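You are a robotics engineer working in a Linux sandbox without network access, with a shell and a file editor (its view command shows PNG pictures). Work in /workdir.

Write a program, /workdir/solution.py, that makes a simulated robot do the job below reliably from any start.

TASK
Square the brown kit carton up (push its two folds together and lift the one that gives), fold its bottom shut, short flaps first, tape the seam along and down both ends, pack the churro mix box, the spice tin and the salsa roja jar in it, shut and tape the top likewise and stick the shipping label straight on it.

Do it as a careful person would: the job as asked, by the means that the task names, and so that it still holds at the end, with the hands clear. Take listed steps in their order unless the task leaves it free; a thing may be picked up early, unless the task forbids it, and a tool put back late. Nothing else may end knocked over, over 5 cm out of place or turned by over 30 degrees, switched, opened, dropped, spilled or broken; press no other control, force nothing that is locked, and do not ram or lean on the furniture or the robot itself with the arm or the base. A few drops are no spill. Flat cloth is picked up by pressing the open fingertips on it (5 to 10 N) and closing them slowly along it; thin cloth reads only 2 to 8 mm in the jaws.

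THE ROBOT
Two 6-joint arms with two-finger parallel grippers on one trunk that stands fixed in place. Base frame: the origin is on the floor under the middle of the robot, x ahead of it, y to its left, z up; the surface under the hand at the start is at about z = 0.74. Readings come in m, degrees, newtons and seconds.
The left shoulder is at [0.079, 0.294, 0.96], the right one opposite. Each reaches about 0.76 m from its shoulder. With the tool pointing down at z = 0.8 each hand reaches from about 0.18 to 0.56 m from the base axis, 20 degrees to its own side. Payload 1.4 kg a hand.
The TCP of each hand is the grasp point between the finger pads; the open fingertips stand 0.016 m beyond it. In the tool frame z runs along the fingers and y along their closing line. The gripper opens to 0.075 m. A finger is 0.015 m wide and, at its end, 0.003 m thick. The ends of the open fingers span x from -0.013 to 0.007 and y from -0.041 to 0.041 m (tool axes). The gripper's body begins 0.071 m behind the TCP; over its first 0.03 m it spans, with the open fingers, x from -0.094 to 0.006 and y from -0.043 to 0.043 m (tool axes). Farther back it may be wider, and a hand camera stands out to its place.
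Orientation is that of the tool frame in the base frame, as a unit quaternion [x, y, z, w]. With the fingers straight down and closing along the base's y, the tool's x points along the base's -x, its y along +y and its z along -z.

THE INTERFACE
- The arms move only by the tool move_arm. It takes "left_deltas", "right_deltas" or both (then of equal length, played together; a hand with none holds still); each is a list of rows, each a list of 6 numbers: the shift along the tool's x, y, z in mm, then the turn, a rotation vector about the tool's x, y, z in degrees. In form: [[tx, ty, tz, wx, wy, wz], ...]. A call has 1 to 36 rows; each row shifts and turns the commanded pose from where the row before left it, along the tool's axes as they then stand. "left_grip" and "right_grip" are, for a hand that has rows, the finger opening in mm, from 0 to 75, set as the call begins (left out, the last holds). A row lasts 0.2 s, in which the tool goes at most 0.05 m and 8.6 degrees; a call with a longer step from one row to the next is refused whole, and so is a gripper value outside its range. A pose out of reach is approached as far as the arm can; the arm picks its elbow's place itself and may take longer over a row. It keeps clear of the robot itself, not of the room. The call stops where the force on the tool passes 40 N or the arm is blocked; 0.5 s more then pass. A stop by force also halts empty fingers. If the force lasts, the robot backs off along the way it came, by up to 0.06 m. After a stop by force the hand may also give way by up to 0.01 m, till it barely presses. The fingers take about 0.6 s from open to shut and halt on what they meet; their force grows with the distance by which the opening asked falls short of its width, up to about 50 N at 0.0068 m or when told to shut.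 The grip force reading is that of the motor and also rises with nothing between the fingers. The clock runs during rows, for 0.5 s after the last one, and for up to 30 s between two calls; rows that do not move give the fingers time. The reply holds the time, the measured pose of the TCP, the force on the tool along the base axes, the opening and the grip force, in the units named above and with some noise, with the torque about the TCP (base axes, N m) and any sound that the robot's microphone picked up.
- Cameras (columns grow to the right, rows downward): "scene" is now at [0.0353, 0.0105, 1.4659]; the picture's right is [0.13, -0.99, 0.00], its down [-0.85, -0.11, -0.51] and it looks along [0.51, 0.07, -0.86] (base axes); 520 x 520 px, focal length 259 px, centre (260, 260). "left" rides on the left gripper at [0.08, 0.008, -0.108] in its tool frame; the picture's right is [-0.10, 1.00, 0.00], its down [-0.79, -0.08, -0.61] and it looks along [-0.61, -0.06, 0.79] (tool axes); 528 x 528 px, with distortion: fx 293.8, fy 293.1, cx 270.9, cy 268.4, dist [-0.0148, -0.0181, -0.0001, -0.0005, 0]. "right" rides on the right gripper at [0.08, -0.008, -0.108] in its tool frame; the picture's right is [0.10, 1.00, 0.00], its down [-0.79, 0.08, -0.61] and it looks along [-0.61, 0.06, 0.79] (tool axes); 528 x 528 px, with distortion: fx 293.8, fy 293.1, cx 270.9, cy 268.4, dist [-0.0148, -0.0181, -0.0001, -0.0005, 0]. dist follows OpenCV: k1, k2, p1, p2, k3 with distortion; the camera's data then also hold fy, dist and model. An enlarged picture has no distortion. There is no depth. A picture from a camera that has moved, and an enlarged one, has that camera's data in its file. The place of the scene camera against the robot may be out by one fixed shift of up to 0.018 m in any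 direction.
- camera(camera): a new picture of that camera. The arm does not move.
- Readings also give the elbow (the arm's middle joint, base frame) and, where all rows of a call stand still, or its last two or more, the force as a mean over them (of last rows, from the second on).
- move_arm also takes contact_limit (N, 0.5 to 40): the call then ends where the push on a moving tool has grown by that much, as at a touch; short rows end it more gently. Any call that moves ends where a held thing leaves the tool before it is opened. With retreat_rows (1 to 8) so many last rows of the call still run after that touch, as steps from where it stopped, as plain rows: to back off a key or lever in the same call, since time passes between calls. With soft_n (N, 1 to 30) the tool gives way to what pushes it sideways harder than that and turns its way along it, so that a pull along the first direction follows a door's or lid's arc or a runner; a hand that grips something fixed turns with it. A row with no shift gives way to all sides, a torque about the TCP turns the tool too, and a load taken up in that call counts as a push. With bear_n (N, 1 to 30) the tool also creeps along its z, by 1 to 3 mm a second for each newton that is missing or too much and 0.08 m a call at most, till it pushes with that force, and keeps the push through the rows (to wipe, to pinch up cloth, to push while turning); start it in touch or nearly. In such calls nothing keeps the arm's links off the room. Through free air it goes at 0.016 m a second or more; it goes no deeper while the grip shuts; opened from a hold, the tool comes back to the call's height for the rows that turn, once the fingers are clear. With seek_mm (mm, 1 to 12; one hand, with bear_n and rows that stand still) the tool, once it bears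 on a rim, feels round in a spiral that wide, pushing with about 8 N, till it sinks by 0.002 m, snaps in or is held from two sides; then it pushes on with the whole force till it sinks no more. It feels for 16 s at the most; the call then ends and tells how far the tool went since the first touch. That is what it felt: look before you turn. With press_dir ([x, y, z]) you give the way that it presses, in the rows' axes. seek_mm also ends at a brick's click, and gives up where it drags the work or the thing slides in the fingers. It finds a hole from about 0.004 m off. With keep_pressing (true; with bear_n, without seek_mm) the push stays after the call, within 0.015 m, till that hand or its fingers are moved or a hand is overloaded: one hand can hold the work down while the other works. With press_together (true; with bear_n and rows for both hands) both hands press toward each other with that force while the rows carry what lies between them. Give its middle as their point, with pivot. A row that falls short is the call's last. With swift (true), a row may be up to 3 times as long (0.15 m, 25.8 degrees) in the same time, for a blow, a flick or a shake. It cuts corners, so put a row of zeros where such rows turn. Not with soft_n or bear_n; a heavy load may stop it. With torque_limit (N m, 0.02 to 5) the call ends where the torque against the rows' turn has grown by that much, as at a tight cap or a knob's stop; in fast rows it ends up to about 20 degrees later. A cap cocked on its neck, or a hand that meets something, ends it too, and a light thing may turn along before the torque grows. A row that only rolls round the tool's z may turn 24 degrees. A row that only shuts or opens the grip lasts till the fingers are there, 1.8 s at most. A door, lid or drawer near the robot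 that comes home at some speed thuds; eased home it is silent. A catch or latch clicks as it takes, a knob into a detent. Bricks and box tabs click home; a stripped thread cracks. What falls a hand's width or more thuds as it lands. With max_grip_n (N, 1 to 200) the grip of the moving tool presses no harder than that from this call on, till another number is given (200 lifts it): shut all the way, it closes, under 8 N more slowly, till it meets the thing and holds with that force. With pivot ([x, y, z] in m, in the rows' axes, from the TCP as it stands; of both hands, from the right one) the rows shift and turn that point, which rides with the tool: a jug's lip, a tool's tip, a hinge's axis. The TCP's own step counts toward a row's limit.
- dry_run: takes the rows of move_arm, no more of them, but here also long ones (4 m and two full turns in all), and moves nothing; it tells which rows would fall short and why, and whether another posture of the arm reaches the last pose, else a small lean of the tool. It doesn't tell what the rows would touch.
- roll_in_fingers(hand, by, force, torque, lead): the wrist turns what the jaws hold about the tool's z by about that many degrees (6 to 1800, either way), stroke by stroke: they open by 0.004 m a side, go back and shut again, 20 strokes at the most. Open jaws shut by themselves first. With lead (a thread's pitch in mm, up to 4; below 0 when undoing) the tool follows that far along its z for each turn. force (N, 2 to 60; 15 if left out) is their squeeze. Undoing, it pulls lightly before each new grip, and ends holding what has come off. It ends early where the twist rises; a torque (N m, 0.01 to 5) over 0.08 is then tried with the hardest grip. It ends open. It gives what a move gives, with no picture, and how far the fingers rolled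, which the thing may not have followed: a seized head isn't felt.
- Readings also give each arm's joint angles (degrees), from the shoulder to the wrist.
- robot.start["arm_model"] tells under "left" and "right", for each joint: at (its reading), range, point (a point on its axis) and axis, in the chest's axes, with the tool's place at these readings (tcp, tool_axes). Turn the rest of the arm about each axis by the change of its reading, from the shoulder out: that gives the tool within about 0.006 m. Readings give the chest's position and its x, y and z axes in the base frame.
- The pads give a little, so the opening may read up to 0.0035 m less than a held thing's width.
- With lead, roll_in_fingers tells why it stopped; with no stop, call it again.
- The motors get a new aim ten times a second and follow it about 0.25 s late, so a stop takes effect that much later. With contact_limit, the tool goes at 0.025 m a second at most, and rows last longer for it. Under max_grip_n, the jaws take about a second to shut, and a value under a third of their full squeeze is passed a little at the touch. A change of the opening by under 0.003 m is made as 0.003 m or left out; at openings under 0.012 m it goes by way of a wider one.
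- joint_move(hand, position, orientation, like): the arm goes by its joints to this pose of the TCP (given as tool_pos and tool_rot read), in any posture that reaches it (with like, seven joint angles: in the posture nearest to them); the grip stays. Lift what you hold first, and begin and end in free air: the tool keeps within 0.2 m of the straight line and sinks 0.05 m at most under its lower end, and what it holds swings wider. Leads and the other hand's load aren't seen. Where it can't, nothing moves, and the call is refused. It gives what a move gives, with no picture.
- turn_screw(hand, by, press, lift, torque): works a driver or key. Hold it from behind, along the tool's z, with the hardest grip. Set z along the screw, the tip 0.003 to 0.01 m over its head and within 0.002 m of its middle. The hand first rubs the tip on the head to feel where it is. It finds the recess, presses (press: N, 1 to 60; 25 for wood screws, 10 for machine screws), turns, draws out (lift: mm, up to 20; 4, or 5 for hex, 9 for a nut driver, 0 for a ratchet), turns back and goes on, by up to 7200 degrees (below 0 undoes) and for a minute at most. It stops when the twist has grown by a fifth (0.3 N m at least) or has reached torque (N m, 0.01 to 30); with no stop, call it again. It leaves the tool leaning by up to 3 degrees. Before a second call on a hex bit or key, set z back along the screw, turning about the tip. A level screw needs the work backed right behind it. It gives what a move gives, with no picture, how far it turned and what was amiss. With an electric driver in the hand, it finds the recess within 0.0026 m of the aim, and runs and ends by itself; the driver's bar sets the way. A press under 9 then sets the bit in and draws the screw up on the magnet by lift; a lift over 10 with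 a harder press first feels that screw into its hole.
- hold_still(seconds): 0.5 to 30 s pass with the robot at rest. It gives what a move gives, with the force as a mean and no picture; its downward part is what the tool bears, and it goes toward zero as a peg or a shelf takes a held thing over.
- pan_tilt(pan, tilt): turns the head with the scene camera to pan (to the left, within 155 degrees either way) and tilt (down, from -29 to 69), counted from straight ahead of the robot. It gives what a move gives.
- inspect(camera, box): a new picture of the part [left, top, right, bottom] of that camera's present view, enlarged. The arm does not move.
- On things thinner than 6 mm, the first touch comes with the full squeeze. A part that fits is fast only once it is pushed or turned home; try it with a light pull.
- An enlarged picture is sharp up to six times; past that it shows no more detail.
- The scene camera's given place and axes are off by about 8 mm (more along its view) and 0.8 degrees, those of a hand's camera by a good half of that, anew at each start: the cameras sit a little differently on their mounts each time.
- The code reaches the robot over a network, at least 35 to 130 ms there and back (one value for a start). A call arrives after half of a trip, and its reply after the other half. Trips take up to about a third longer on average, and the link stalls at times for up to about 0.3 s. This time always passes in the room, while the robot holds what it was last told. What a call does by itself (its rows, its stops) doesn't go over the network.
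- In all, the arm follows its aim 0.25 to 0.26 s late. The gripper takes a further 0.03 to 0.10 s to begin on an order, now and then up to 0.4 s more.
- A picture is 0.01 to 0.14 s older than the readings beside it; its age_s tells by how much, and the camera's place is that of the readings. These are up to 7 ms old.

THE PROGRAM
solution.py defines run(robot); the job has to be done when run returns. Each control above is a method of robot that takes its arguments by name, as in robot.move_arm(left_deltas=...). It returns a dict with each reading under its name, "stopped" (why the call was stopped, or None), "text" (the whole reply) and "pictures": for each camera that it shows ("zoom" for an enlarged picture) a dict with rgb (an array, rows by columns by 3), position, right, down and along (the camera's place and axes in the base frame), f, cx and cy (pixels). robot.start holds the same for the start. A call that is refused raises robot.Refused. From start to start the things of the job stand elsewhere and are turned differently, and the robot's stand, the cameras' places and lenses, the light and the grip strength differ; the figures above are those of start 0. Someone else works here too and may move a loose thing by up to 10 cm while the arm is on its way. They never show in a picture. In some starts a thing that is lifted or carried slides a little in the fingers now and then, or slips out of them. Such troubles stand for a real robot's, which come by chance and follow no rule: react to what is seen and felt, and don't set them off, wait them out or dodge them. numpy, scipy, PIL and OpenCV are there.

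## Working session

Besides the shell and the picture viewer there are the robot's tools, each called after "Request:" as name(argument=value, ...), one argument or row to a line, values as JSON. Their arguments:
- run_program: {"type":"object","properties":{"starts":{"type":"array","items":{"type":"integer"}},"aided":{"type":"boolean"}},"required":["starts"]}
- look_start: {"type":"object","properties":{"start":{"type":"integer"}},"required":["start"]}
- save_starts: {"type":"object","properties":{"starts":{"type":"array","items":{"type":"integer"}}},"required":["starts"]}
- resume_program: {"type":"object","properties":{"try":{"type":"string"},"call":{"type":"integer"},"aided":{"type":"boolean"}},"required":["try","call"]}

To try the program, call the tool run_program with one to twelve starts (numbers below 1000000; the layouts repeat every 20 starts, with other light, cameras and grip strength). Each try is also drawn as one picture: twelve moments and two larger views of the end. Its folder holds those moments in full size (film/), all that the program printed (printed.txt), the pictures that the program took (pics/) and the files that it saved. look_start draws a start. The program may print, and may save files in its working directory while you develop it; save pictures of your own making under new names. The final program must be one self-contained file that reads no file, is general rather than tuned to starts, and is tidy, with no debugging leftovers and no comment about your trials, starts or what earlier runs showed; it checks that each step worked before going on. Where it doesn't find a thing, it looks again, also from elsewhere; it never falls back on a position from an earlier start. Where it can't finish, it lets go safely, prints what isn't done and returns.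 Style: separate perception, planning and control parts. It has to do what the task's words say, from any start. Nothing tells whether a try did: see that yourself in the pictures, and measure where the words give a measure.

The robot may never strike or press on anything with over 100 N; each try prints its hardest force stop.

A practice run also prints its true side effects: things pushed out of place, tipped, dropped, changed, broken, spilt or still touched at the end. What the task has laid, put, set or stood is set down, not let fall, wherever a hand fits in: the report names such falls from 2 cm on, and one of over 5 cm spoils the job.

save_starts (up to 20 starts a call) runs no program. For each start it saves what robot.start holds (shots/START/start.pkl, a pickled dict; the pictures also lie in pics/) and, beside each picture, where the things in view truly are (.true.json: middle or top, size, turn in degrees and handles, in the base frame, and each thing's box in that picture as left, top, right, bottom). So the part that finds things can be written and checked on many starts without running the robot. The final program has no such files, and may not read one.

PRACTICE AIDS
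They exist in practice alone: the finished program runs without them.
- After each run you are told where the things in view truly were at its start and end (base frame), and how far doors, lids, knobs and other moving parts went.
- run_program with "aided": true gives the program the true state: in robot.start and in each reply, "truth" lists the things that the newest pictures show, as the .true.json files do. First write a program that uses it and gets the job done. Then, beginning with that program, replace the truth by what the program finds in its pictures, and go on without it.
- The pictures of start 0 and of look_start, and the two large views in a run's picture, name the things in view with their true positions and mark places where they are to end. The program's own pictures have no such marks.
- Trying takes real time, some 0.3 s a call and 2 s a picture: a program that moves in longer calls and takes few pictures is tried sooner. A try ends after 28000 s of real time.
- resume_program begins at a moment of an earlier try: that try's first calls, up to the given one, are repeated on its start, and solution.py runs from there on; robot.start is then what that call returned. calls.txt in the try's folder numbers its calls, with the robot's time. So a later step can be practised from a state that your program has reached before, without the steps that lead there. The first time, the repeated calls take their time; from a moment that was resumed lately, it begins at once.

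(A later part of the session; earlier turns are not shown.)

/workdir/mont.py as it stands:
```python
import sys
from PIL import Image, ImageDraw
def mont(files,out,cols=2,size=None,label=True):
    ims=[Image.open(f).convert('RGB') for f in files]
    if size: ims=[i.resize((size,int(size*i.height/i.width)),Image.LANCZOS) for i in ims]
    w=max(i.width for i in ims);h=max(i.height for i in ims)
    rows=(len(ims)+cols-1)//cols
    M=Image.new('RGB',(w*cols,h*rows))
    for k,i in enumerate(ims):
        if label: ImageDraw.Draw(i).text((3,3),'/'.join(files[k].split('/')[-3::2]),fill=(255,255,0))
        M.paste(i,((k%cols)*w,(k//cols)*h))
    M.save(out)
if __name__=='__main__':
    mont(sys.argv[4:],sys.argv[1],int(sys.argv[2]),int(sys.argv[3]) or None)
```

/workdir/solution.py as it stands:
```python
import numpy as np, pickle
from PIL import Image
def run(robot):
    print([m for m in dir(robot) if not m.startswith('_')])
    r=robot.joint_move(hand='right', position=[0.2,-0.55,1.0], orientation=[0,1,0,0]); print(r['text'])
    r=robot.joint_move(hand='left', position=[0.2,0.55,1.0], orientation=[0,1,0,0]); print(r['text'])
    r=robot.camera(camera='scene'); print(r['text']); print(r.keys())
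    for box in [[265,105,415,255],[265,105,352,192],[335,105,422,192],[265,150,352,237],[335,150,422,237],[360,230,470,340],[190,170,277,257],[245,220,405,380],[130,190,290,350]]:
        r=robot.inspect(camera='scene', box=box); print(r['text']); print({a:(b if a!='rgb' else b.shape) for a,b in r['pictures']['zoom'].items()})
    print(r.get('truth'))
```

View /workdir/m.png

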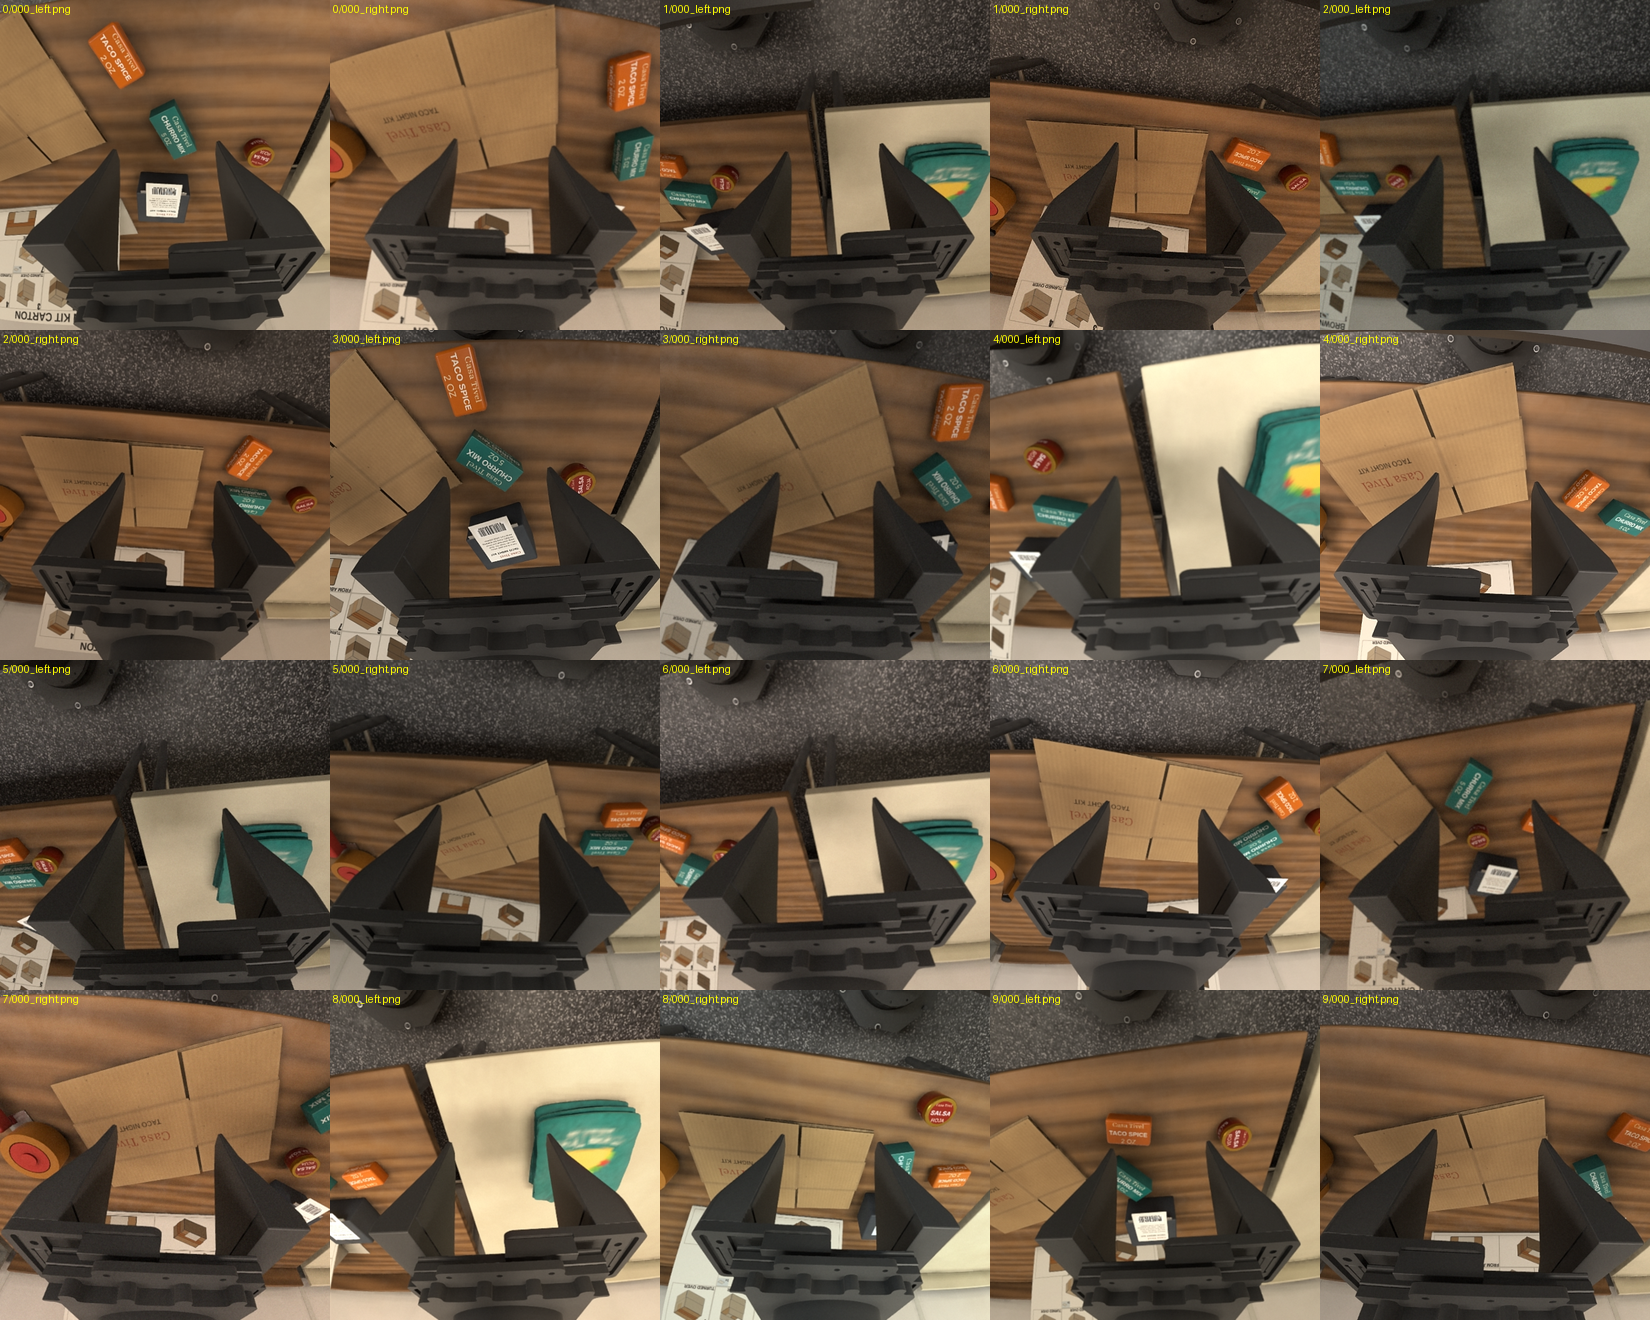

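```bash
cd /workdir; python3 - <<'E'
import pickle, numpy as np
from scipy.spatial.transform import Rotation as Rot
np.set_printoptions(precision=3,suppress=True,linewidth=200)
for st in range(0,20,2):
  s=pickle.load(open(f'/workdir/shots/{st}/start.pkl','rb'))
  for side in ['left','right']:
    p=s['pictures'][side]; R=Rot.from_quat(s[side+'_tool_rot']).as_matrix(); t=np.array(s[side+'_tool_pos'])
    print(st,side,R.T@(p['position']-t),R.T@p['along'],R.T@p['right'],p['dist'],p['model'],p['fy'],p['cy'])
E
mkdir -p lib; cat > lib/kin.py <<'E'
import numpy as np
from scipy.spatial.transform import Rotation as Rot
X,Y,Z=np.eye(3)
def unit(v):
    v=np.asarray(v,float); return v/np.linalg.norm(v)
def rot(axis,deg): return Rot.from_rotvec(unit(axis)*np.radians(deg)).as_matrix()
def pose(p,R=np.eye(3)):
    T=np.eye(4);T[:3,:3]=R;T[:3,3]=p;return T
def inv(T): return pose(-T[:3,:3].T@T[:3,3],T[:3,:3].T)
def frame(z,x=None,y=None):
    z=unit(z)
    if x is None: x=np.cross(y,z)
    x=unit(np.asarray(x,float)-z*np.dot(x,z))
    return np.c_[x,np.cross(z,x),z]
def app(T,p): return np.asarray(p,float)@T[:3,:3].T+T[:3,3]
def shift(T,d): return pose(T[:3,3]+np.asarray(d,float),T[:3,:3])
def about(p,axis,deg):
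    R=rot(axis,deg);p=np.asarray(p,float);return pose(p-R@p,R)
def rvec(R): return np.degrees(Rot.from_matrix(R).as_rotvec())
def lerp(A,B,t):
    w=Rot.from_matrix(A[:3,:3].T@B[:3,:3]).as_rotvec()
    return pose(A[:3,3]*(1-t)+B[:3,3]*t,A[:3,:3]@Rot.from_rotvec(w*t).as_matrix())
SG={'left':1,'right':-1}
LIM=np.array([[-148,173],[-88,118],[2,175],[-88,88],[2,178],[-118,118.]])
Q0=np.array([0,0,90,0,90,0.])
def joints(side):
    s=SG[side]
    P=np.array([[.06,.3*s,.92],[.08,.3*s,.96],[.08,.3*s,1.224],[.325,.3*s,1.284],[.399,.3*s,1.284],[.399,.3*s,1.284]])
    A=np.array([-s*Z,Y,Y,Y,s*Z,-s*X])
    return P,A,pose([.5653,.3*s,1.24],np.c_[-Z,Y,X])
def fk(side,q,all=False):
    P,A,T0=joints(side);T=np.eye(4);Ts=[]
    for p,a,d in zip(P,A,np.asarray(q)-Q0):
        T=T@about(p,a,d);Ts.append(T)
    if all: return T@T0,[app(t,p) for t,p in zip(Ts,P)],[t[:3,:3]@a for t,a in zip(Ts,A)]
    return T@T0
def ik(side,T):
    """joint angles and the margin (deg) to the nearest limit; negative when out of reach"""
    s=SG[side];R=T[:3,:3]
    W=T[:3,3]-.1663*R[:,2]-.044*R[:,0]-[.06,.3*s,.96]
    az=np.arctan2(W[1],W[0]);e=np.array([np.cos(az),np.sin(az),0]);n=np.cross(Z,e)
    z=R[:,2];u=unit(z-n*(z@n))
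    yaw=np.degrees(np.arcsin(np.clip(z@n,-1,1)))
    pitch=np.degrees(np.arctan2(-u[2],u@e))
    if pitch<-100: pitch+=360
    P=W-.074*u;r,h=P@e-.02,P[2];d=np.hypot(r,h);a,b=.264,np.hypot(.245,.06)
    c=(d*d-a*a-b*b)/(2*a*b);over=max(0,d-a-b)
    bend=np.arccos(np.clip(c,-1,1))
    q2=np.degrees(np.arctan2(r,h)-np.arctan2(b*np.sin(bend),a+b*np.cos(bend)))
    q3=np.degrees(bend+np.arctan2(.06,.245))
    q4=pitch-q2-(q3-90)
    x0=np.cross(n,u);y0=np.cross(z,x0)
    roll=np.degrees(np.arctan2(R[:,0]@y0,R[:,0]@x0))
    q=np.array([-s*np.degrees(az),q2,q3,q4,90+s*yaw,-s*roll])
    m=min((q-LIM[:,0]).min(),(LIM[:,1]-q).min(),np.degrees(bend)-over*1000)
    return q,m
E
cat > dev/k1.py <<'E'
import sys;sys.path.insert(0,'lib')
from kin import *
import pickle
np.set_printoptions(precision=4,suppress=True,linewidth=200)
s=pickle.load(open('shots/0/start.pkl','rb'))
for side in SG:
    q=np.delete(s[side+'_joint angles'],2);T=fk(side,q);print(T[:3,3],s[side+'_tool_pos'],q,ik(side,T))
    for k in range(300):
        q=np.random.uniform([-60,-30,30,-80,20,-110],[60,80,140,80,160,110]);q2,m=ik(side,fk(side,q))
        if abs(q2-q).max()>.01: print('x',q,q2)
E
python3 dev/k1.py | head -20
```

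```text
0 left [ 0.08   0.008 -0.107] [-0.61 -0.06  0.79] [-0.098  0.995  0.   ] [-0.015 -0.018 -0.    -0.001  0.   ] radial 293.1 268.4
0 right [ 0.079 -0.007 -0.107] [-0.609  0.06   0.791] [ 0.097  0.995 -0.001] [-0.015 -0.018 -0.    -0.001  0.   ] radial 293.1 268.4
2 left [ 0.08   0.008 -0.107] [-0.61  -0.061  0.79 ] [-0.098  0.995  0.001] [-0.015 -0.018 -0.    -0.001  0.   ] radial 293.1 268.4
2 right [ 0.08  -0.009 -0.106] [-0.611  0.059  0.79 ] [0.097 0.995 0.001] [-0.015 -0.018 -0.    -0.001  0.   ] radial 293.1 268.4
4 left [ 0.08   0.008 -0.106] [-0.609 -0.059  0.791] [-0.097  0.995 -0.001] [-0.015 -0.018 -0.    -0.001  0.   ] radial 293.1 268.4
4 right [ 0.08  -0.007 -0.107] [-0.61   0.059  0.79 ] [0.097 0.995 0.   ] [-0.015 -0.018 -0.    -0.001  0.   ] radial 293.1 268.4
6 left [ 0.08   0.008 -0.107] [-0.61  -0.061  0.79 ] [-0.099  0.995  0.001] [-0.015 -0.018 -0.    -0.001  0.   ] radial 293.1 268.4
6 right [ 0.079 -0.008 -0.107] [-0.609  0.058  0.791] [0.097 0.995 0.002] [-0.015 -0.018 -0.    -0.001  0.   ] radial 293.1 268.4
8 left [ 0.08   0.008 -0.107] [-0.608 -0.06   0.791] [-0.097  0.995  0.001] [-0.015 -0.018 -0.    -0.001  0.   ] radial 293.1 268.4
8 right [ 0.08  -0.007 -0.106] [-0.608  0.06   0.791] [0.099 0.995 0.001] [-0.015 -0.018 -0.    -0.001  0.   ] radial 293.1 268.4
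10 left [ 0.08   0.008 -0.107] [-0.61  -0.059  0.79 ] [-0.097  0.995 -0.001] [-0.015 -0.018 -0.    -0.001  0.   ] radial 293.1 268.4
10 right [ 0.081 -0.008 -0.107] [-0.61   0.059  0.79 ] [0.097 0.995 0.001] [-0.015 -0.018 -0.    -0.001  0.   ] radial 293.1 268.4
12 left [ 0.08   0.008 -0.107] [-0.61  -0.059  0.79 ] [-0.098  0.995 -0.001] [-0.015 -0.018 -0.    -0.001  0.   ] radial 293.1 268.4
12 right [ 0.081 -0.008 -0.107] [-0.61  0.06  0.79] [0.098 0.995 0.001] [-0.015 -0.018 -0.    -0.001  0.   ] radial 293.1 268.4
14 left [ 0.08   0.008 -0.107] [-0.609 -0.06   0.791] [-0.099  0.995 -0.001] [-0.015 -0.018 -0.    -0.001  0.   ] radial 293.1 268.4
14 right [ 0.079 -0.009 -0.107] [-0.61  0.06  0.79] [ 0.097  0.995 -0.   ] [-0.015 -0.018 -0.    -0.001  0.   ] radial 293.1 268.4
16 left [ 0.079  0.008 -0.105] [-0.611 -0.059  0.789] [-0.095  0.995  0.   ] [-0.015 -0.018 -0.    -0.001  0.   ] radial 293.1 268.4
16 right [ 0.081 -0.008 -0.106] [-0.61  0.06  0.79] [0.1   0.995 0.001] [-0.015 -0.018 -0.    -0.001  0.   ] radial 293.1 268.4
18 left [ 0.079  0.008 -0.107] [-0.61 -0.06  0.79] [-0.096  0.995  0.002] [-0.015 -0.018 -0.    -0.001  0.   ] radial 293.1 268.4
18 right [ 0.081 -0.008 -0.107] [-0.61  0.06  0.79] [0.099 0.995 0.   ] [-0.015 -0.018 -0.    -0.001  0.   ] radial 293.1 268.4
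[0.3347 0.2053 0.9874] [0.3349, 0.2051, 0.987] [16.4 14.  87.3 79.5 89.7 16.4] (array([16.4, 14. , 87.3, 79.5, 89.7, 16.4]), np.float64(8.500000000000071))
x [  7.1849  31.6427  30.7758 -72.8207  75.0029  61.4841] [  7.1849  31.6427  30.7758 287.1793  75.0029  61.4841]
x [ 21.9281  14.8211  36.4193 -72.2024  66.0108  97.3697] [ 21.9281  14.8211  36.4193 287.7976  66.0108  97.3697]
x [ -4.2583   9.9897  37.6245 -65.0083  78.0484  81.1025] [ -4.2583   9.9897  37.6245 294.9917  78.0484  81.1025]
x [ 43.114  -23.6444  44.303  -61.1485  20.5115 -52.8202] [-136.886   -12.5246   47.8807    5.1338  159.4885  127.1798]
x [ 18.7819   1.3555  38.5072 -61.3435 146.2352  52.8204] [ 18.7819   1.3555  38.5072 298.6565 146.2352  52.8204]
x [-31.4855 -16.8408  30.2282 -66.4918  36.5862  19.2032] [ 148.5145   -6.6584   36.233    23.5298  143.4138 -160.7968]
x [-30.4702 -25.5107  31.8059  32.5894  75.9187 -43.4814] [149.5298  -1.8504  42.7343 280.2314 104.0813 136.5186]
x [-54.9755  -4.9634  35.2317 -65.6813  66.729   41.6839] [-54.9755  -4.9634  35.2317 294.3187  66.729   41.6839]
x [-21.7026 -25.1332  33.3233   4.6055  73.7707  28.5303] [ 158.2974   -3.147    43.042   307.3093  106.2293 -151.4697]
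x [-24.3148 -11.3139  52.1279 -75.1774  46.2539 -55.3101] [-24.3148 -11.3139  52.1279 284.8226  46.2539 -55.3101]
x [-10.6092 -14.1561  50.4654 -74.4142  74.8464  78.6302] [-10.6092 -14.1561  50.4654 285.5858  74.8464  78.6302]
x [ 26.1715 -20.7237  48.2013 -55.9903  90.628  106.7645] [-153.8285  -17.9597   49.0209   -2.5485   89.372   -73.2355]
x [ -5.3222  -7.3949  38.6592 -45.8998  58.8608  71.5085] [ -5.3222  -7.3949  38.6592 314.1002  58.8608  71.5085]
x [ 16.0687 -25.2683  75.4147 -66.464   39.9959  50.3809] [ 16.0687 -25.2683  75.4147 293.536   39.9959  50.3809]
x [-52.181  -25.5567  74.0584 -61.7132  87.5322 -68.1117] [-52.181  -25.5567  74.0584 298.2868  87.5322 -68.1117]
[ 0.3248 -0.0765  0.9548] [0.3248, -0.0766, 0.9548] [36.  24.6 80.3 75.3 90.2 35.9] (array([36. , 24.6, 80.3, 75.3, 90.2, 35.9]), np.float64(12.699999999999946))
x [  9.84   -22.0228  52.1859 -36.0289  88.8849 -20.6195] [-170.16    -20.4062   52.6139  -26.342    91.1151  159.3805]
x [ 39.5208 -22.6937  38.0916  64.7548  53.5136 -80.4262] [-140.4792   -8.3416   43.7243  244.4645  126.4864   99.5738]
x [-22.3957 -20.5064  39.0806 -70.8205  30.6966  23.1135] [ 157.6043  -10.6554   42.9387   19.9631  149.3034 -156.8865]
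```

```bash
cd /workdir; cat > lib/mot.py <<'E'
from kin import *
import pickle, os
np.set_printoptions(precision=4,suppress=True,linewidth=200)
def tpose(r,side): return pose(r[side+'_tool_pos'],Rot.from_quat(r[side+'_tool_rot']).as_matrix())
def row(A,B):
    D=inv(A)@B;return [float(v) for v in np.r_[D[:3,3]*1000,rvec(D[:3,:3])]]
class Rig:
    def __init__(s,robot):
        s.robot=robot;s.last=robot.start;s.n=0;s.log=[]
        s.T={};s.cmd={};s.F={};s.q={};s.w={}
        if 'left_tool_pos' not in robot.start: s.last=robot.hold_still(seconds=.5)
        s.read(s.last);s.cmd=dict(s.T)
    def read(s,r):
        s.last=r
        for h in SG:
            if h+'_tool_pos' in r:
                s.T[h]=tpose(r,h);s.F[h]=np.array(r[h+'_contact_force']);s.q[h]=np.delete(r[h+'_joint angles'],2);s.w[h]=r[h+'_gripper_width']
        return r
    def show(s,tag='',hands=('left','right')):
        for h in hands:
            print(f"{tag} t={s.last.get('clock')} {h[0]} p={s.T[h][:3,3]} dcmd={(s.T[h][:3,3]-s.cmd[h][:3,3])*1000} da={rvec(s.T[h][:3,:3]@s.cmd[h][:3,:3].T).round(1)} F={s.F[h]} w={s.w[h]} g={s.last.get(h+'_grasp_force')} q={s.q[h]}")
        if s.last.get('stopped'): print('   STOP',s.last['stopped'])
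    def jump(s,h,T):
        q,m=ik(h,T)
        if m<0: print('jump: out of reach',h,q,m)
        r=s.read(s.robot.joint_move(hand=h,position=[float(v) for v in T[:3,3]],orientation=[float(v) for v in Rot.from_matrix(T[:3,:3]).as_quat()],like=[float(v) for v in np.insert(q,2,0)]))
        s.cmd[h]=T;return r
    def pic(s,cam,box=None):
        r=s.robot.inspect(camera=cam,box=box) if box is not None else s.robot.camera(camera=cam)
        s.truth=r.get('truth')
        return r['pictures']['zoom' if box is not None else cam]
E
cat > build.sh <<'E'
#!/bin/bash
# usage: build.sh exp.py  -> solution.py that imports the dev library
( echo "import sys; sys.path.insert(0,'/workdir/lib')"; cat $1 ) > /workdir/solution.py
E
chmod +x build.sh
cat > dev/e1.py <<'E'
from mot import *
def camlook(side,eye,tgt,up):
    # tool pose that puts the hand camera at eye with tgt 22 deg above its axis
    s=SG[side]
    C=pose([.08,.008*s,-.107],frame([-.61,-.06*s,.79],x=[-.098*s,.995,0]))
    d=unit(np.array(tgt)-eye);R=frame(d,y=-np.array(up,float))
    R=R@rot(X,-20)
    return pose(eye,R)@inv(C)
def run(robot):
    import os,time; print(os.getcwd(),os.listdir('.'))
    g=Rig(robot)
    for k in range(3):
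        t=time.time();r=g.read(robot.move_arm(right_deltas=[[0]*6]));g.show('zero',['right']);print(time.time()-t)
    print(r['text'],r.keys())
    T0=g.cmd['right']
    for k in range(3):
      for d in ([40,0,0],[-40,0,0]):
        g.cmd['right']=g.cmd['right']@pose(np.array(d)/1000)
        g.read(robot.move_arm(right_deltas=[d+[0,0,0]]));g.show('x',['right'])
    for k in range(6):
        g.cmd['right']=g.cmd['right']@pose([0,0,.002])
        g.read(robot.move_arm(right_deltas=[[0,0,2,0,0,0]]));g.show('z',['right'])
    g.jump('left',pose([.2,.55,1.0],frame(-Z,x=-X)))
    for eye,tgt,up in [([.42,-.41,1.02],[.45,-.41,.77],-X),([.53,-.42,.96],[.55,-.42,.77],-X),([.44,-.56,.90],[.54,-.42,.77],Z),([.45,-.27,.90],[.54,-.42,.77],Z)]:
      best=None
      for roll in range(-180,180,10):
        d=unit(np.array(tgt)-eye)
        T=camlook('right',np.array(eye),tgt,rot(d,roll)@up);q,m=ik('right',T)
        low=min(app(T,[[0,0,.016],[-.094,.05,-.07],[-.094,-.05,-.07]])[:,2])
        if m>3 and low>.815 and (best is None or m>best[0]): best=(m,T,roll)
      print(eye,best and (best[0],best[2]))
      if best is None: continue
      g.jump('right',shift(best[1],[0,0,.05]));g.jump('right',best[1]);g.show('look',['right']);g.pic('right');g.pic('right',[130,20,410,300]);g.pic('scene',[330,170,490,330])
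E
./build.sh dev/e1.py
```

```text
(no output)
```

Request:
run_program(
  starts=[0],
)

```text
start 0: the program ran to its end; ended at 23 s after 36 calls; force stops 0; side effects: none; picture: runs/003_start0/film.png
truly, at the start (base frame, m): brown kit carton middle [0.371, -0.08, 0.742], turned -73.0 degrees; churro mix box middle [0.433, 0.207, 0.759], turned 23.0 degrees; brown kit carton inside top [0.328, -0.093, 0.818], turned -73.0 degrees; spice tin middle [0.299, 0.126, 0.756], turned 25.0 degrees; salsa roja jar middle [0.494, 0.386, 0.76], turned -111.0 degrees; shipping label middle [0.582, 0.175, 0.815], turned -97.0 degrees; brown kit carton left bottom flap middle [0.28, -0.071, 0.748], turned to 0.0 degrees (shut 90.0, open 0.0); brown kit carton left wall middle [0.361, -0.047, 0.748], turned to 2.0 degrees (shut 90.0, open 0.0); brown kit carton front bottom flap middle [0.286, -0.106, 0.742], turned to 0.0 degrees (shut 90.0, open 0.0); brown kit carton left top flap middle [0.442, -0.022, 0.748], turned to 0.0 degrees (shut 90.0, open 0.0); brown kit carton front top flap middle [0.456, -0.055, 0.742], turned to 0.0 degrees (shut 90.0, open 0.0); brown kit carton back wall middle [0.414, -0.224, 0.751], turned to 178.0 degrees (shut 90.0, open 0.0); brown kit carton back bottom flap middle [0.329, -0.249, 0.751], turned to 0.0 degrees (shut 90.0, open 0.0); brown kit carton back top flap middle [0.499, -0.198, 0.751], turned to 0.0 degrees (shut 90.0, open 0.0); label feeder middle [0.608, 0.171, 0.777], turned -97.0 degrees; red tape gun middle [0.436, -0.404, 0.769], turned 0.0 degrees
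truly, at the end (base frame, m): brown kit carton middle [0.371, -0.08, 0.742], turned -73.0 degrees; churro mix box middle [0.433, 0.207, 0.759], turned 23.0 degrees; brown kit carton inside top [0.328, -0.093, 0.818], turned -73.0 degrees; spice tin middle [0.299, 0.126, 0.756], turned 25.0 degrees; salsa roja jar middle [0.494, 0.386, 0.76], turned -111.0 degrees; shipping label middle [0.582, 0.175, 0.815], turned -97.0 degrees; red tape gun middle [0.436, -0.404, 0.769], turned 0.0 degrees; brown kit carton back wall middle [0.414, -0.224, 0.751], turned to 178.0 degrees (shut 90.0, open 0.0); brown kit carton back top flap middle [0.499, -0.198, 0.751], turned to 0.0 degrees (shut 90.0, open 0.0); brown kit carton back bottom flap middle [0.329, -0.249, 0.751], turned to 0.0 degrees (shut 90.0, open 0.0); carton leaflet middle [0.761, -0.155, 0.873], turned -85.0 degrees; brown kit carton front top flap middle [0.456, -0.055, 0.742], turned to 0.0 degrees (shut 90.0, open 0.0); brown kit carton front bottom flap middle [0.286, -0.106, 0.742], turned to 0.0 degrees (shut 90.0, open 0.0); folded teal t-shirt middle [0.426, 0.788, 0.791], turned -90.0 degrees; brown kit carton left top flap middle [0.442, -0.022, 0.748], turned to 0.0 degrees (shut 90.0, open 0.0); brown kit carton left wall middle [0.361, -0.047, 0.748], turned to 2.0 degrees (shut 90.0, open 0.0)
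truly, parts that move: brown kit carton left bottom flap turns from 90 (shut) to 0 (open) degrees: 0 at the start, 0 to 0 on the way, 0 at the end; brown kit carton left wall turns from 90 (shut) to 0 (open) degrees: 2 at the start, 2 to 2 on the way, 2 at the end; brown kit carton front bottom flap turns from 90 (shut) to 0 (open) degrees: 0 at the start, 0 to 0 on the way, 0 at the end; brown kit carton left top flap turns from 90 (shut) to 0 (open) degrees: 0 at the start, 0 to 0 on the way, 0 at the end; brown kit carton front top flap turns from 90 (shut) to 0 (open) degrees: 0 at the start, 0 to 0 on the way, 0 at the end; brown kit carton back wall turns from 90 (shut) to 0 (open) degrees: 178 at the start, 178 to 178 on the way, 178 at the end; brown kit carton back bottom flap turns from 90 (shut) to 0 (open) degrees: 0 at the start, 0 to 0 on the way, 0 at the end; brown kit carton back top flap turns from 90 (shut) to 0 (open) degrees: 0 at the start, 0 to 0 on the way, 0 at the end
-0.2] da=[ 0.1 -0.  -0.1] F=[-5.3 -3.4 -2. ] w=0.075 g=0.1 q=[36.1 24.4 80.6 75.1 90.2 36.1]
x t=4.6 r p=[ 0.2863 -0.0758  0.9536] dcmd=[ 1.4999  0.88   -1.2002] da=[-0.   0.1  0.1] F=[2.5 2.7 1.4] w=0.075 g=0.1 q=[39.8 17.9 89.9 72.5 90.1 39.6]
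x t=5.3 r p=[ 0.3222 -0.0763  0.9543] dcmd=[-2.6  0.3 -0.5] da=[ 0.1 -0.  -0.1] F=[-4.4 -3.9 -2. ] w=0.075 g=0.0 q=[36.2 24.1 81.1 74.9 90.2 36.2]
x t=6.1 r p=[ 0.2835 -0.0755  0.9535] dcmd=[-1.3001  1.18   -1.3002] da=[-0.   0.1  0.1] F=[4.7 2.5 1.2] w=0.075 g=0.0 q=[40.1 17.4 90.5 72.4 90.1 39.9]
x t=6.9 r p=[ 0.3221 -0.076   0.9543] dcmd=[-2.7  0.6 -0.5] da=[0.1 0.  0. ] F=[-5.1 -3.8 -2.1] w=0.075 g=0.0 q=[36.3 24.  81.2 74.9 90.2 36.2]
z t=7.6 r p=[ 0.3237 -0.0769  0.9532] dcmd=[-1.1   -0.288  0.4  ] da=[ 0.  -0.  -0.2] F=[-1.3 -0.2  1. ] w=0.075 g=0.2 q=[36.  24.3 81.1 74.8 90.2 36.1]
z t=8.4 r p=[ 0.3241 -0.0763  0.9532] dcmd=[-0.7     0.324   2.3999] da=[ 0.2 -0.1 -0.1] F=[0.3 0.  0.2] w=0.075 g=0.0 q=[36.1 24.2 81.1 74.6 90.2 36.1]
z t=9.2 r p=[ 0.3244 -0.0759  0.9508] dcmd=[-0.4     0.736   1.9999] da=[ 0.2 -0.1 -0.1] F=[ 0.1 -0.4 -0.2] w=0.075 g=0.0 q=[36.1 24.4 81.5 74.1 90.2 36.1]
z t=9.9 r p=[ 0.3246 -0.0763  0.9485] dcmd=[-0.2     0.348   1.6999] da=[ 0.2 -0.1 -0.1] F=[-0.9  0.7  0.4] w=0.075 g=0.0 q=[36.  24.4 82.  73.6 90.2 36. ]
z t=10.7 r p=[ 0.3247 -0.0763  0.9468] dcmd=[-0.1001  0.36    1.9998] da=[ 0.2 -0.2 -0.1] F=[3.1 2.4 2.1] w=0.075 g=0.0 q=[36.  24.4 82.4 73.2 90.2 36. ]
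z t=11.4 r p=[ 0.3243 -0.0765  0.9442] dcmd=[-0.5001  0.172   1.3998] da=[ 0.1 -0.1 -0.1] F=[0.6 0.2 0.6] w=0.075 g=0.1 q=[36.  24.4 83.  72.7 90.2 36. ]
[0.42, -0.41, 1.02] (np.float64(37.98058700498105), -90)
look t=15.3 r p=[ 0.4357 -0.3658  0.8963] dcmd=[0.7626 0.3749 1.8756] da=[ 0.2 -0.5 -0.1] F=[4.8 1.  0.6] w=0.075 g=0.1 q=[  4.2  22.2 102.5  49.4 108.2 -79.9]
[0.53, -0.42, 0.96] (np.float64(34.277691582489325), -90)
look t=17.6 r p=[ 0.5437 -0.3766  0.8359] dcmd=[ 0.5915 -0.4251  1.6797] da=[-0.1 -0.4 -0.2] F=[-5.3  0.1  0.8] w=0.075 g=0.1 q=[  2.   50.5  70.3  53.5 108.2 -82.1]
[0.44, -0.56, 0.9] (np.float64(38.05787490596066), 170)
look t=19.7 r p=[ 0.5076 -0.4542  0.8599] dcmd=[ 0.1373 -1.9623  1.7219] da=[-0.1  0.1 -0.1] F=[ 0.9 -0.3  1.5] w=0.075 g=0.1 q=[-25.9  40.5  78.7  50.3  56.1 -80. ]
[0.45, -0.27, 0.9] (np.float64(56.540143545840245), -170)
look t=22.4 r p=[ 0.5094 -0.3828  0.8608] dcmd=[0.3415 0.1721 1.5724] da=[ 0.2 -0.2  0.1] F=[-0.3 -0.2 -0.7] w=0.075 g=0.1 q=[ -5.7  27.3 102.   24.7 115.6  61.3]
```

```bash
cd /workdir; head -32 runs/003_start0/printed.txt | cut -c1-220; P=runs/003_start0/pics; ls $P | grep png | tr '\n' ' '; python3 mont.py m.png 4 450 $(ls $P/*.png | tail -12 | awk 'NR%3==1') $(ls $P/*.png | tail -12 | awk 'NR%3==2') $(ls $P/*.png | tail -12 | awk 'NR%3==0')
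```

```text
/workdir/runs/003_start0 ['.link', 'solution.py', 'printed.txt', 'pics']
zero t=0.8 r p=[ 0.3248 -0.0765  0.9548] dcmd=[0.  0.1 0. ] da=[0. 0. 0.] F=[ 0.   0.2 -0.2] w=0.075 g=0.0 q=[36.  24.6 80.3 75.3 90.2 35.9]
1.8180584907531738
zero t=1.5 r p=[ 0.3248 -0.0765  0.9548] dcmd=[0.  0.1 0. ] da=[0. 0. 0.] F=[0.2 0.3 0. ] w=0.075 g=0.0 q=[36.  24.6 80.3 75.3 90.2 35.9]
1.6136085987091064
zero t=2.3 r p=[ 0.3248 -0.0765  0.9548] dcmd=[0.  0.1 0. ] da=[0. 0. 0.] F=[ 0.5  0.1 -0.3] w=0.075 g=0.0 q=[36.  24.6 80.3 75.3 90.2 35.9]
1.5813729763031006
clock: 2.3
left_tool_pos: [0.3349, 0.2053, 0.987]
left_tool_rot: [0.0, 1.0, 0.0, -0.008]
left_contact_force: [-0.4, -0.3, 0.7]
left_mean force: [0.23, 0.1, 0.21]
left_moment: [-0.02, 0.0, -0.01]
left_gripper_width: 0.075
left_grasp_force: 0.2
left_joint angles: [16.4, 14.0, 0.0, 87.3, 79.5, 89.7, 16.4]
left_elbow: [0.1411, 0.276, 1.216]
right_tool_pos: [0.3248, -0.0765, 0.9548]
right_tool_rot: [-0.001, 1.0, -0.003, 0.0]
right_contact_force: [0.5, 0.1, -0.3]
right_mean force: [-0.07, -0.13, -0.2]
right_moment: [0.05, -0.02, -0.01]
right_gripper_width: 0.075
right_grasp_force: 0.0
right_joint angles: [36.0, 24.6, 0.0, 80.3, 75.3, 90.2, 35.9]
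right_elbow: [0.1649, -0.2241, 1.1999]
right joints allow a turn about the tool's z of: [80.0, -160.0]
chest position: [0.0001, 0.0001, 0.9599]
chest axes: [[1.0, 0.0, 0.0], [0.0, 1.0, 0.0], [0.0, 0.0, 1.0]]
head pan, tilt: [7.3, 59.3] dict_keys(['stopped', 'text', 'clock', 'left_tool_pos', 'left_tool_rot', 'left_contact_force', 'left_mean force', 'left_moment', 'left_gripper_width', 'left_grasp_force', 'left_joint angles', 
x t=3.1 r p=[ 0.2864 -0.0762  0.9545] dcmd=[ 1.5999  0.48   -0.3002] da=[-0.   0.1  0.1] F=[3.7 1.5 1.8] w=0.075 g=0.0 q=[39.7 17.7 89.9 72.6 90.1 39.5]
x t=3.8 r p=[ 0.3238 -0.0765  0.9546] dcmd=[-1.   0.1 -0.2] da=[ 0.1 -0.  -0.1] F=[-5.3 -3.4 -2. ] w=0.075 g=0.1 q=[36.1 24.4 80.6 75.1 90.2 36.1]
000_left.png 000_right.png 000_scene.png 021_right.png 022_zoom.png 023_zoom.png 027_right.png 028_zoom.png 029_zoom.png 032_right.png 033_zoom.png 034_zoom.png 038_right.png 039_zoom.png 040_zoom.png 
```

View /workdir/m.png

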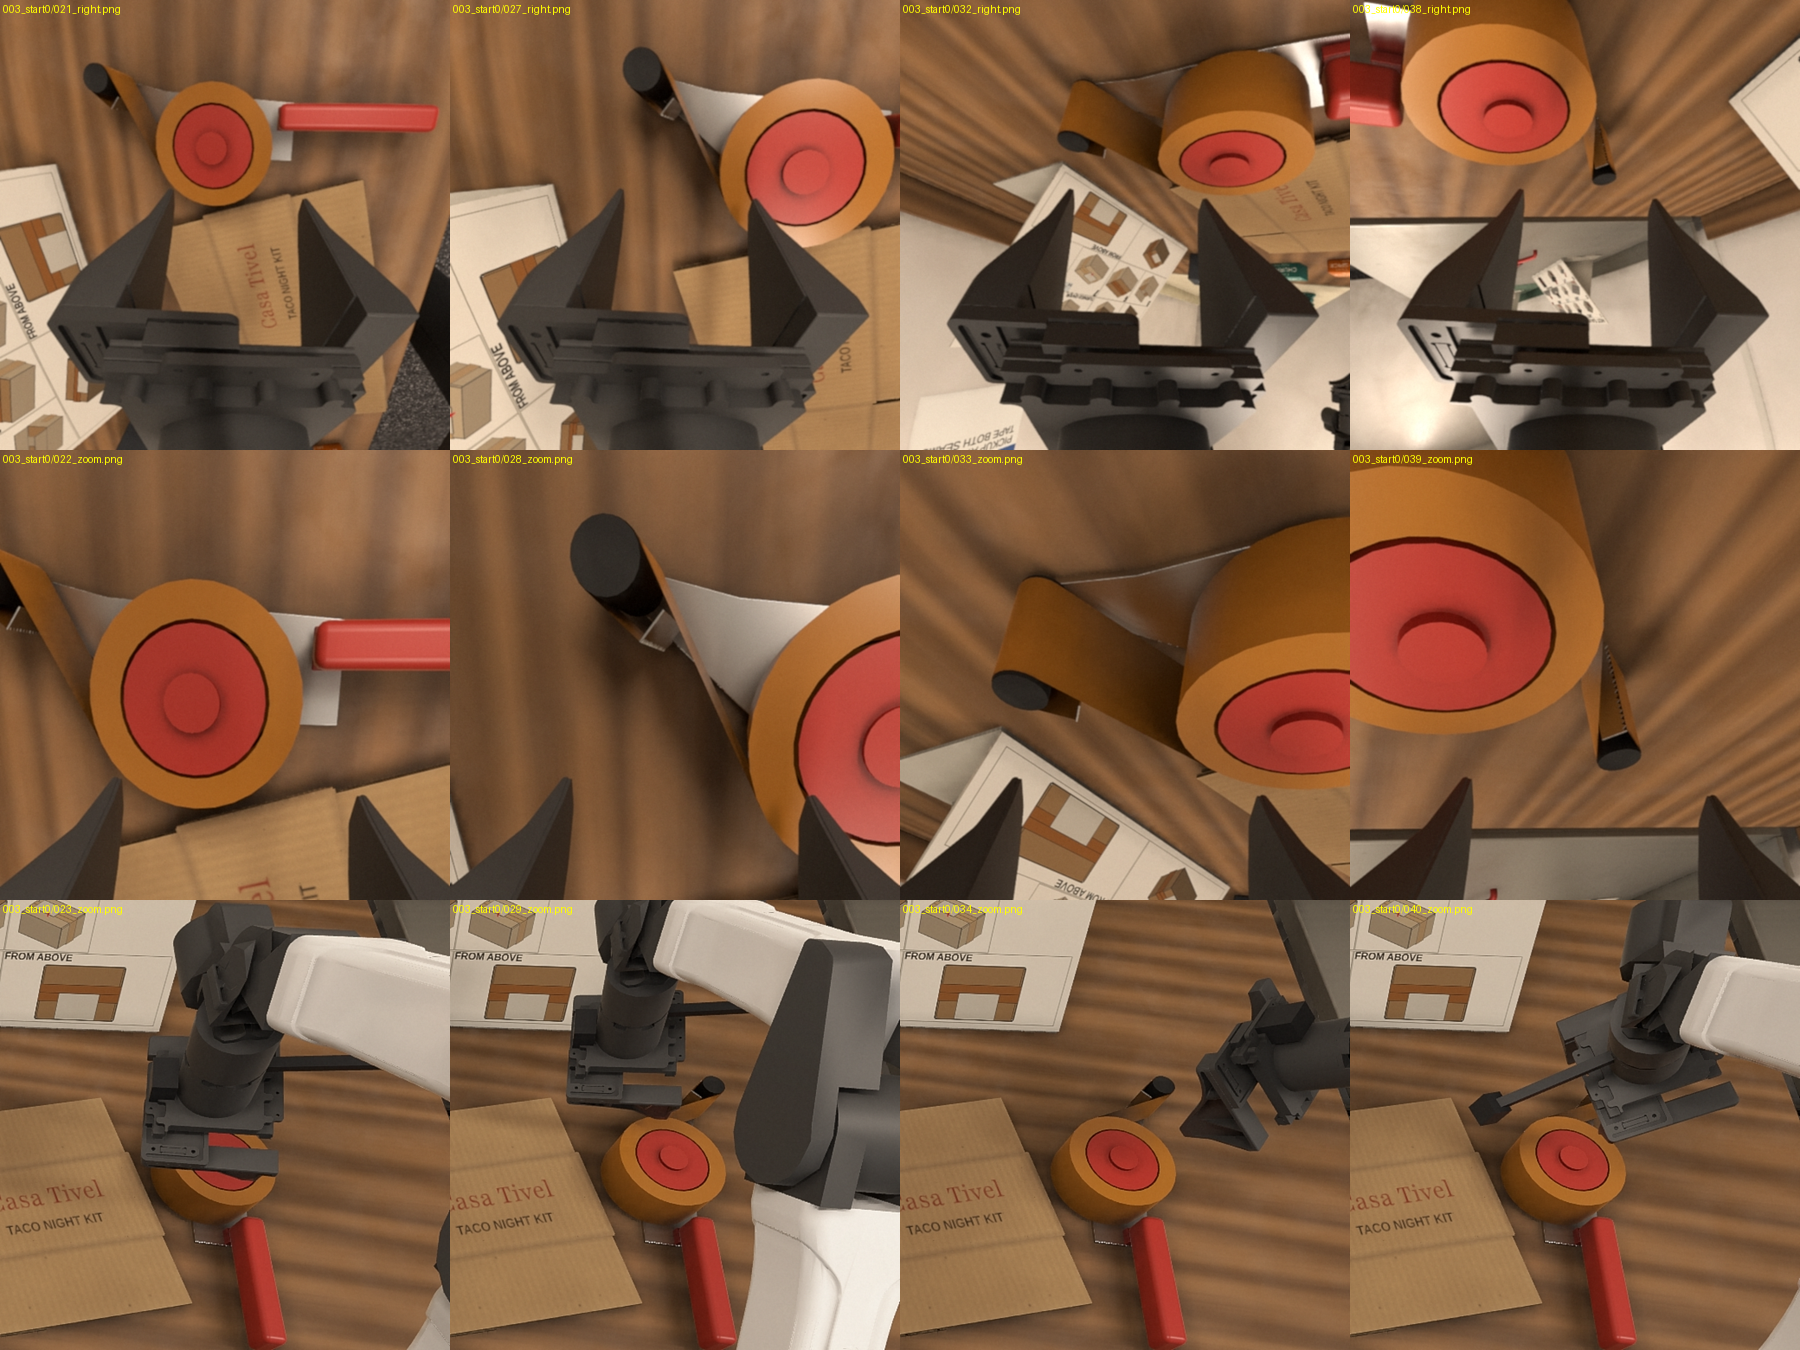

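```bash
cd /workdir; P=runs/003_start0/pics; python3 - <<'E'
from PIL import Image
P='runs/003_start0/pics/'
M=Image.new('RGB',(1500,1000))
for k,(f,b) in enumerate([('028_zoom',(110,50,350,290)),('033_zoom',(80,120,320,360)),('039_zoom',(220,190,420,390)),('022_zoom',(0,80,160,240)),('021_right',(80,50,300,270)),('021_right',(300,50,520,270))]):
    M.paste(Image.open(P+f+'.png').crop(b).resize((500,500),Image.BICUBIC),((k%3)*500,(k//3)*500))
M.save('m.png')
E
cat $P/021_right.json; echo; cat $P/028_zoom.json
```

```text
{"position": [0.4204, -0.409, 1.0213], "right": [-0.9919, 0.0033, -0.1272], "down": [-0.0405, 0.9395, 0.3401], "along": [0.1205, 0.3425, -0.9317], "f": 293.8, "cx": 270.9, "cy": 268.4, "fy": 293.1, "dist": [-0.0148, -0.0181, -0.0001, -0.0005, 0], "model": "radial", "age_s": 0.127}
{"position": [0.53, -0.4189, 0.9616], "right": [-0.9937, 0.0031, -0.1122], "down": [-0.0349, 0.9412, 0.3359], "along": [0.1066, 0.3378, -0.9352], "f": 535.5, "cx": 265.3, "cy": 469.7, "age_s": 0.106}
```

View /workdir/m.png

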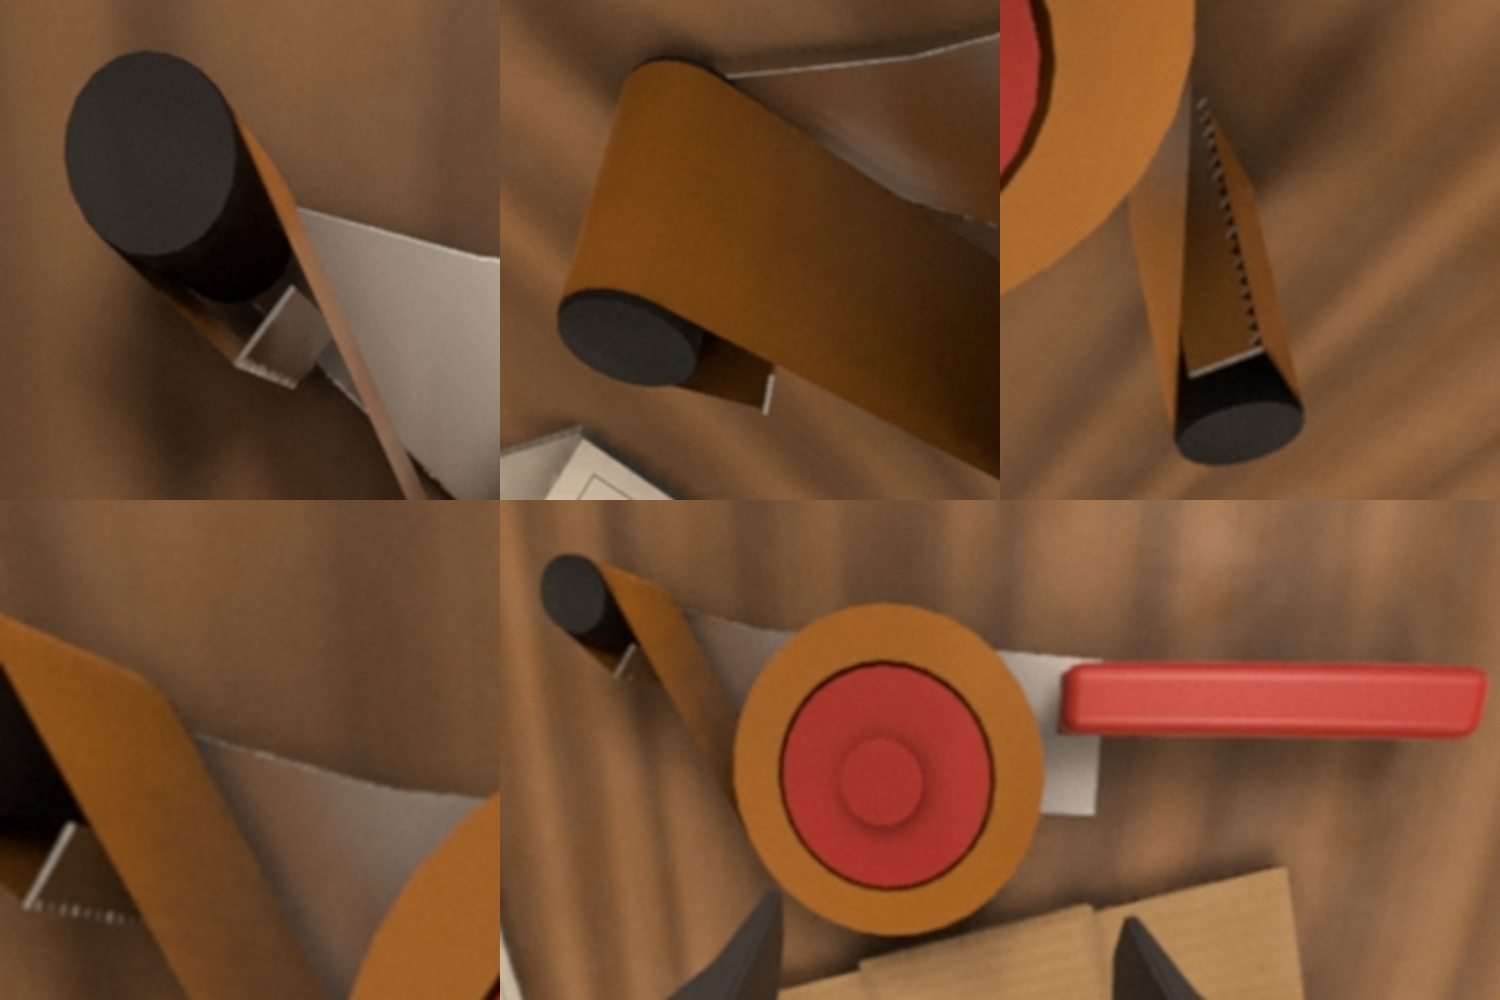

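```bash
cd /workdir; cat > lib/cam.py <<'E'
from kin import *
import cv2, json
from PIL import Image
def loadpic(path):
    d=json.load(open(path+'.json'));d['rgb']=np.array(Image.open(path+'.png').convert('RGB'));return d
class Cam:
    def __init__(s,p,T=None):
        s.rgb=p['rgb'];s.T=pose(p['position'],frame(p['along'],x=p['right'])) if T is None else T
        s.K=np.array([[p['f'],0,p['cx']],[0,p.get('fy',p['f']),p['cy']],[0,0,1.]]);s.D=np.array(p.get('dist',np.zeros(5)),float)
    def proj(s,P):
        c=app(inv(s.T),P);x=c[...,0]/c[...,2];y=c[...,1]/c[...,2];r=np.minimum(x*x+y*y,2.2);k1,k2,p1,p2,k3=s.D
        g=1+k1*r+k2*r*r
        u=x*g+2*p1*x*y+p2*(r+2*x*x);v=y*g+p1*(r+2*y*y)+2*p2*x*y
        out=np.stack([u*s.K[0,0]+s.K[0,2],v*s.K[1,1]+s.K[1,2]],-1)
        out[c[...,2]<=0]=-1e4
        return out
    def ray(s,uv):
        n=cv2.undistortPoints(np.array(uv,float).reshape(-1,1,2),s.K,s.D).reshape(-1,2)
        return (np.c_[n,np.ones(len(n))]@s.T[:3,:3].T).reshape(np.shape(uv)[:-1]+(3,))
    def onz(s,uv,z):
        d=s.ray(uv);o=s.T[:3,3];return o+d*((z-o[2])/d[...,2])[...,None]
    def top(s,z,x0,x1,y0,y1,res=.001):
        xs=np.arange(x1,x0,-res);ys=np.arange(y1,y0,-res)
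        P=np.stack(np.broadcast_arrays(xs[:,None],ys[None,:],z),-1);uv=s.proj(P).astype(np.float32)
        return cv2.remap(s.rgb,uv[...,0]-.5,uv[...,1]-.5,cv2.INTER_CUBIC)
def grid(im,x1,y1,res,step=.01):
    im=im.copy();h,w=im.shape[:2]
    for k in range(int(h*res/step)+1):
        r=int(round(k*step/res));im[r:r+1,::4]=(0,255,255)
        if k%2==0: cv2.putText(im,f'{x1-k*step:.2f}',(0,r+4),0,.4,(255,255,0))
    for k in range(int(w*res/step)+1):
        c=int(round(k*step/res));im[::4,c:c+1]=(0,255,255)
        if k%3==0: cv2.putText(im,f'{y1-k*step:.2f}',(c-15,12),0,.4,(255,255,0))
    return im
def tri(cams,uvs):
    A=np.zeros((3,3));b=np.zeros(3)
    for c,uv in zip(cams,uvs):
        d=unit(c.ray(uv));M=np.eye(3)-np.outer(d,d);A+=M;b+=M@c.T[:3,3]
    p=np.linalg.solve(A,b);return p,[np.linalg.norm(c.proj(p)-uv).round(1) for c,uv in zip(cams,uvs)]
E
python3 - <<'E'
import sys;sys.path.insert(0,'lib')
from cam import *
P='runs/003_start0/pics/'
ims=[grid(Cam(loadpic(P+f)).top(.794,.26,.62,-.49,-.31,.0004),.62,-.31,.0004) for f in ['021_right','027_right','003_scene' if 0 else '../../002_start0/pics/009_zoom']]
Image.fromarray(np.hstack(ims)).save('m.png')
E
```

```text
(no output)
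```

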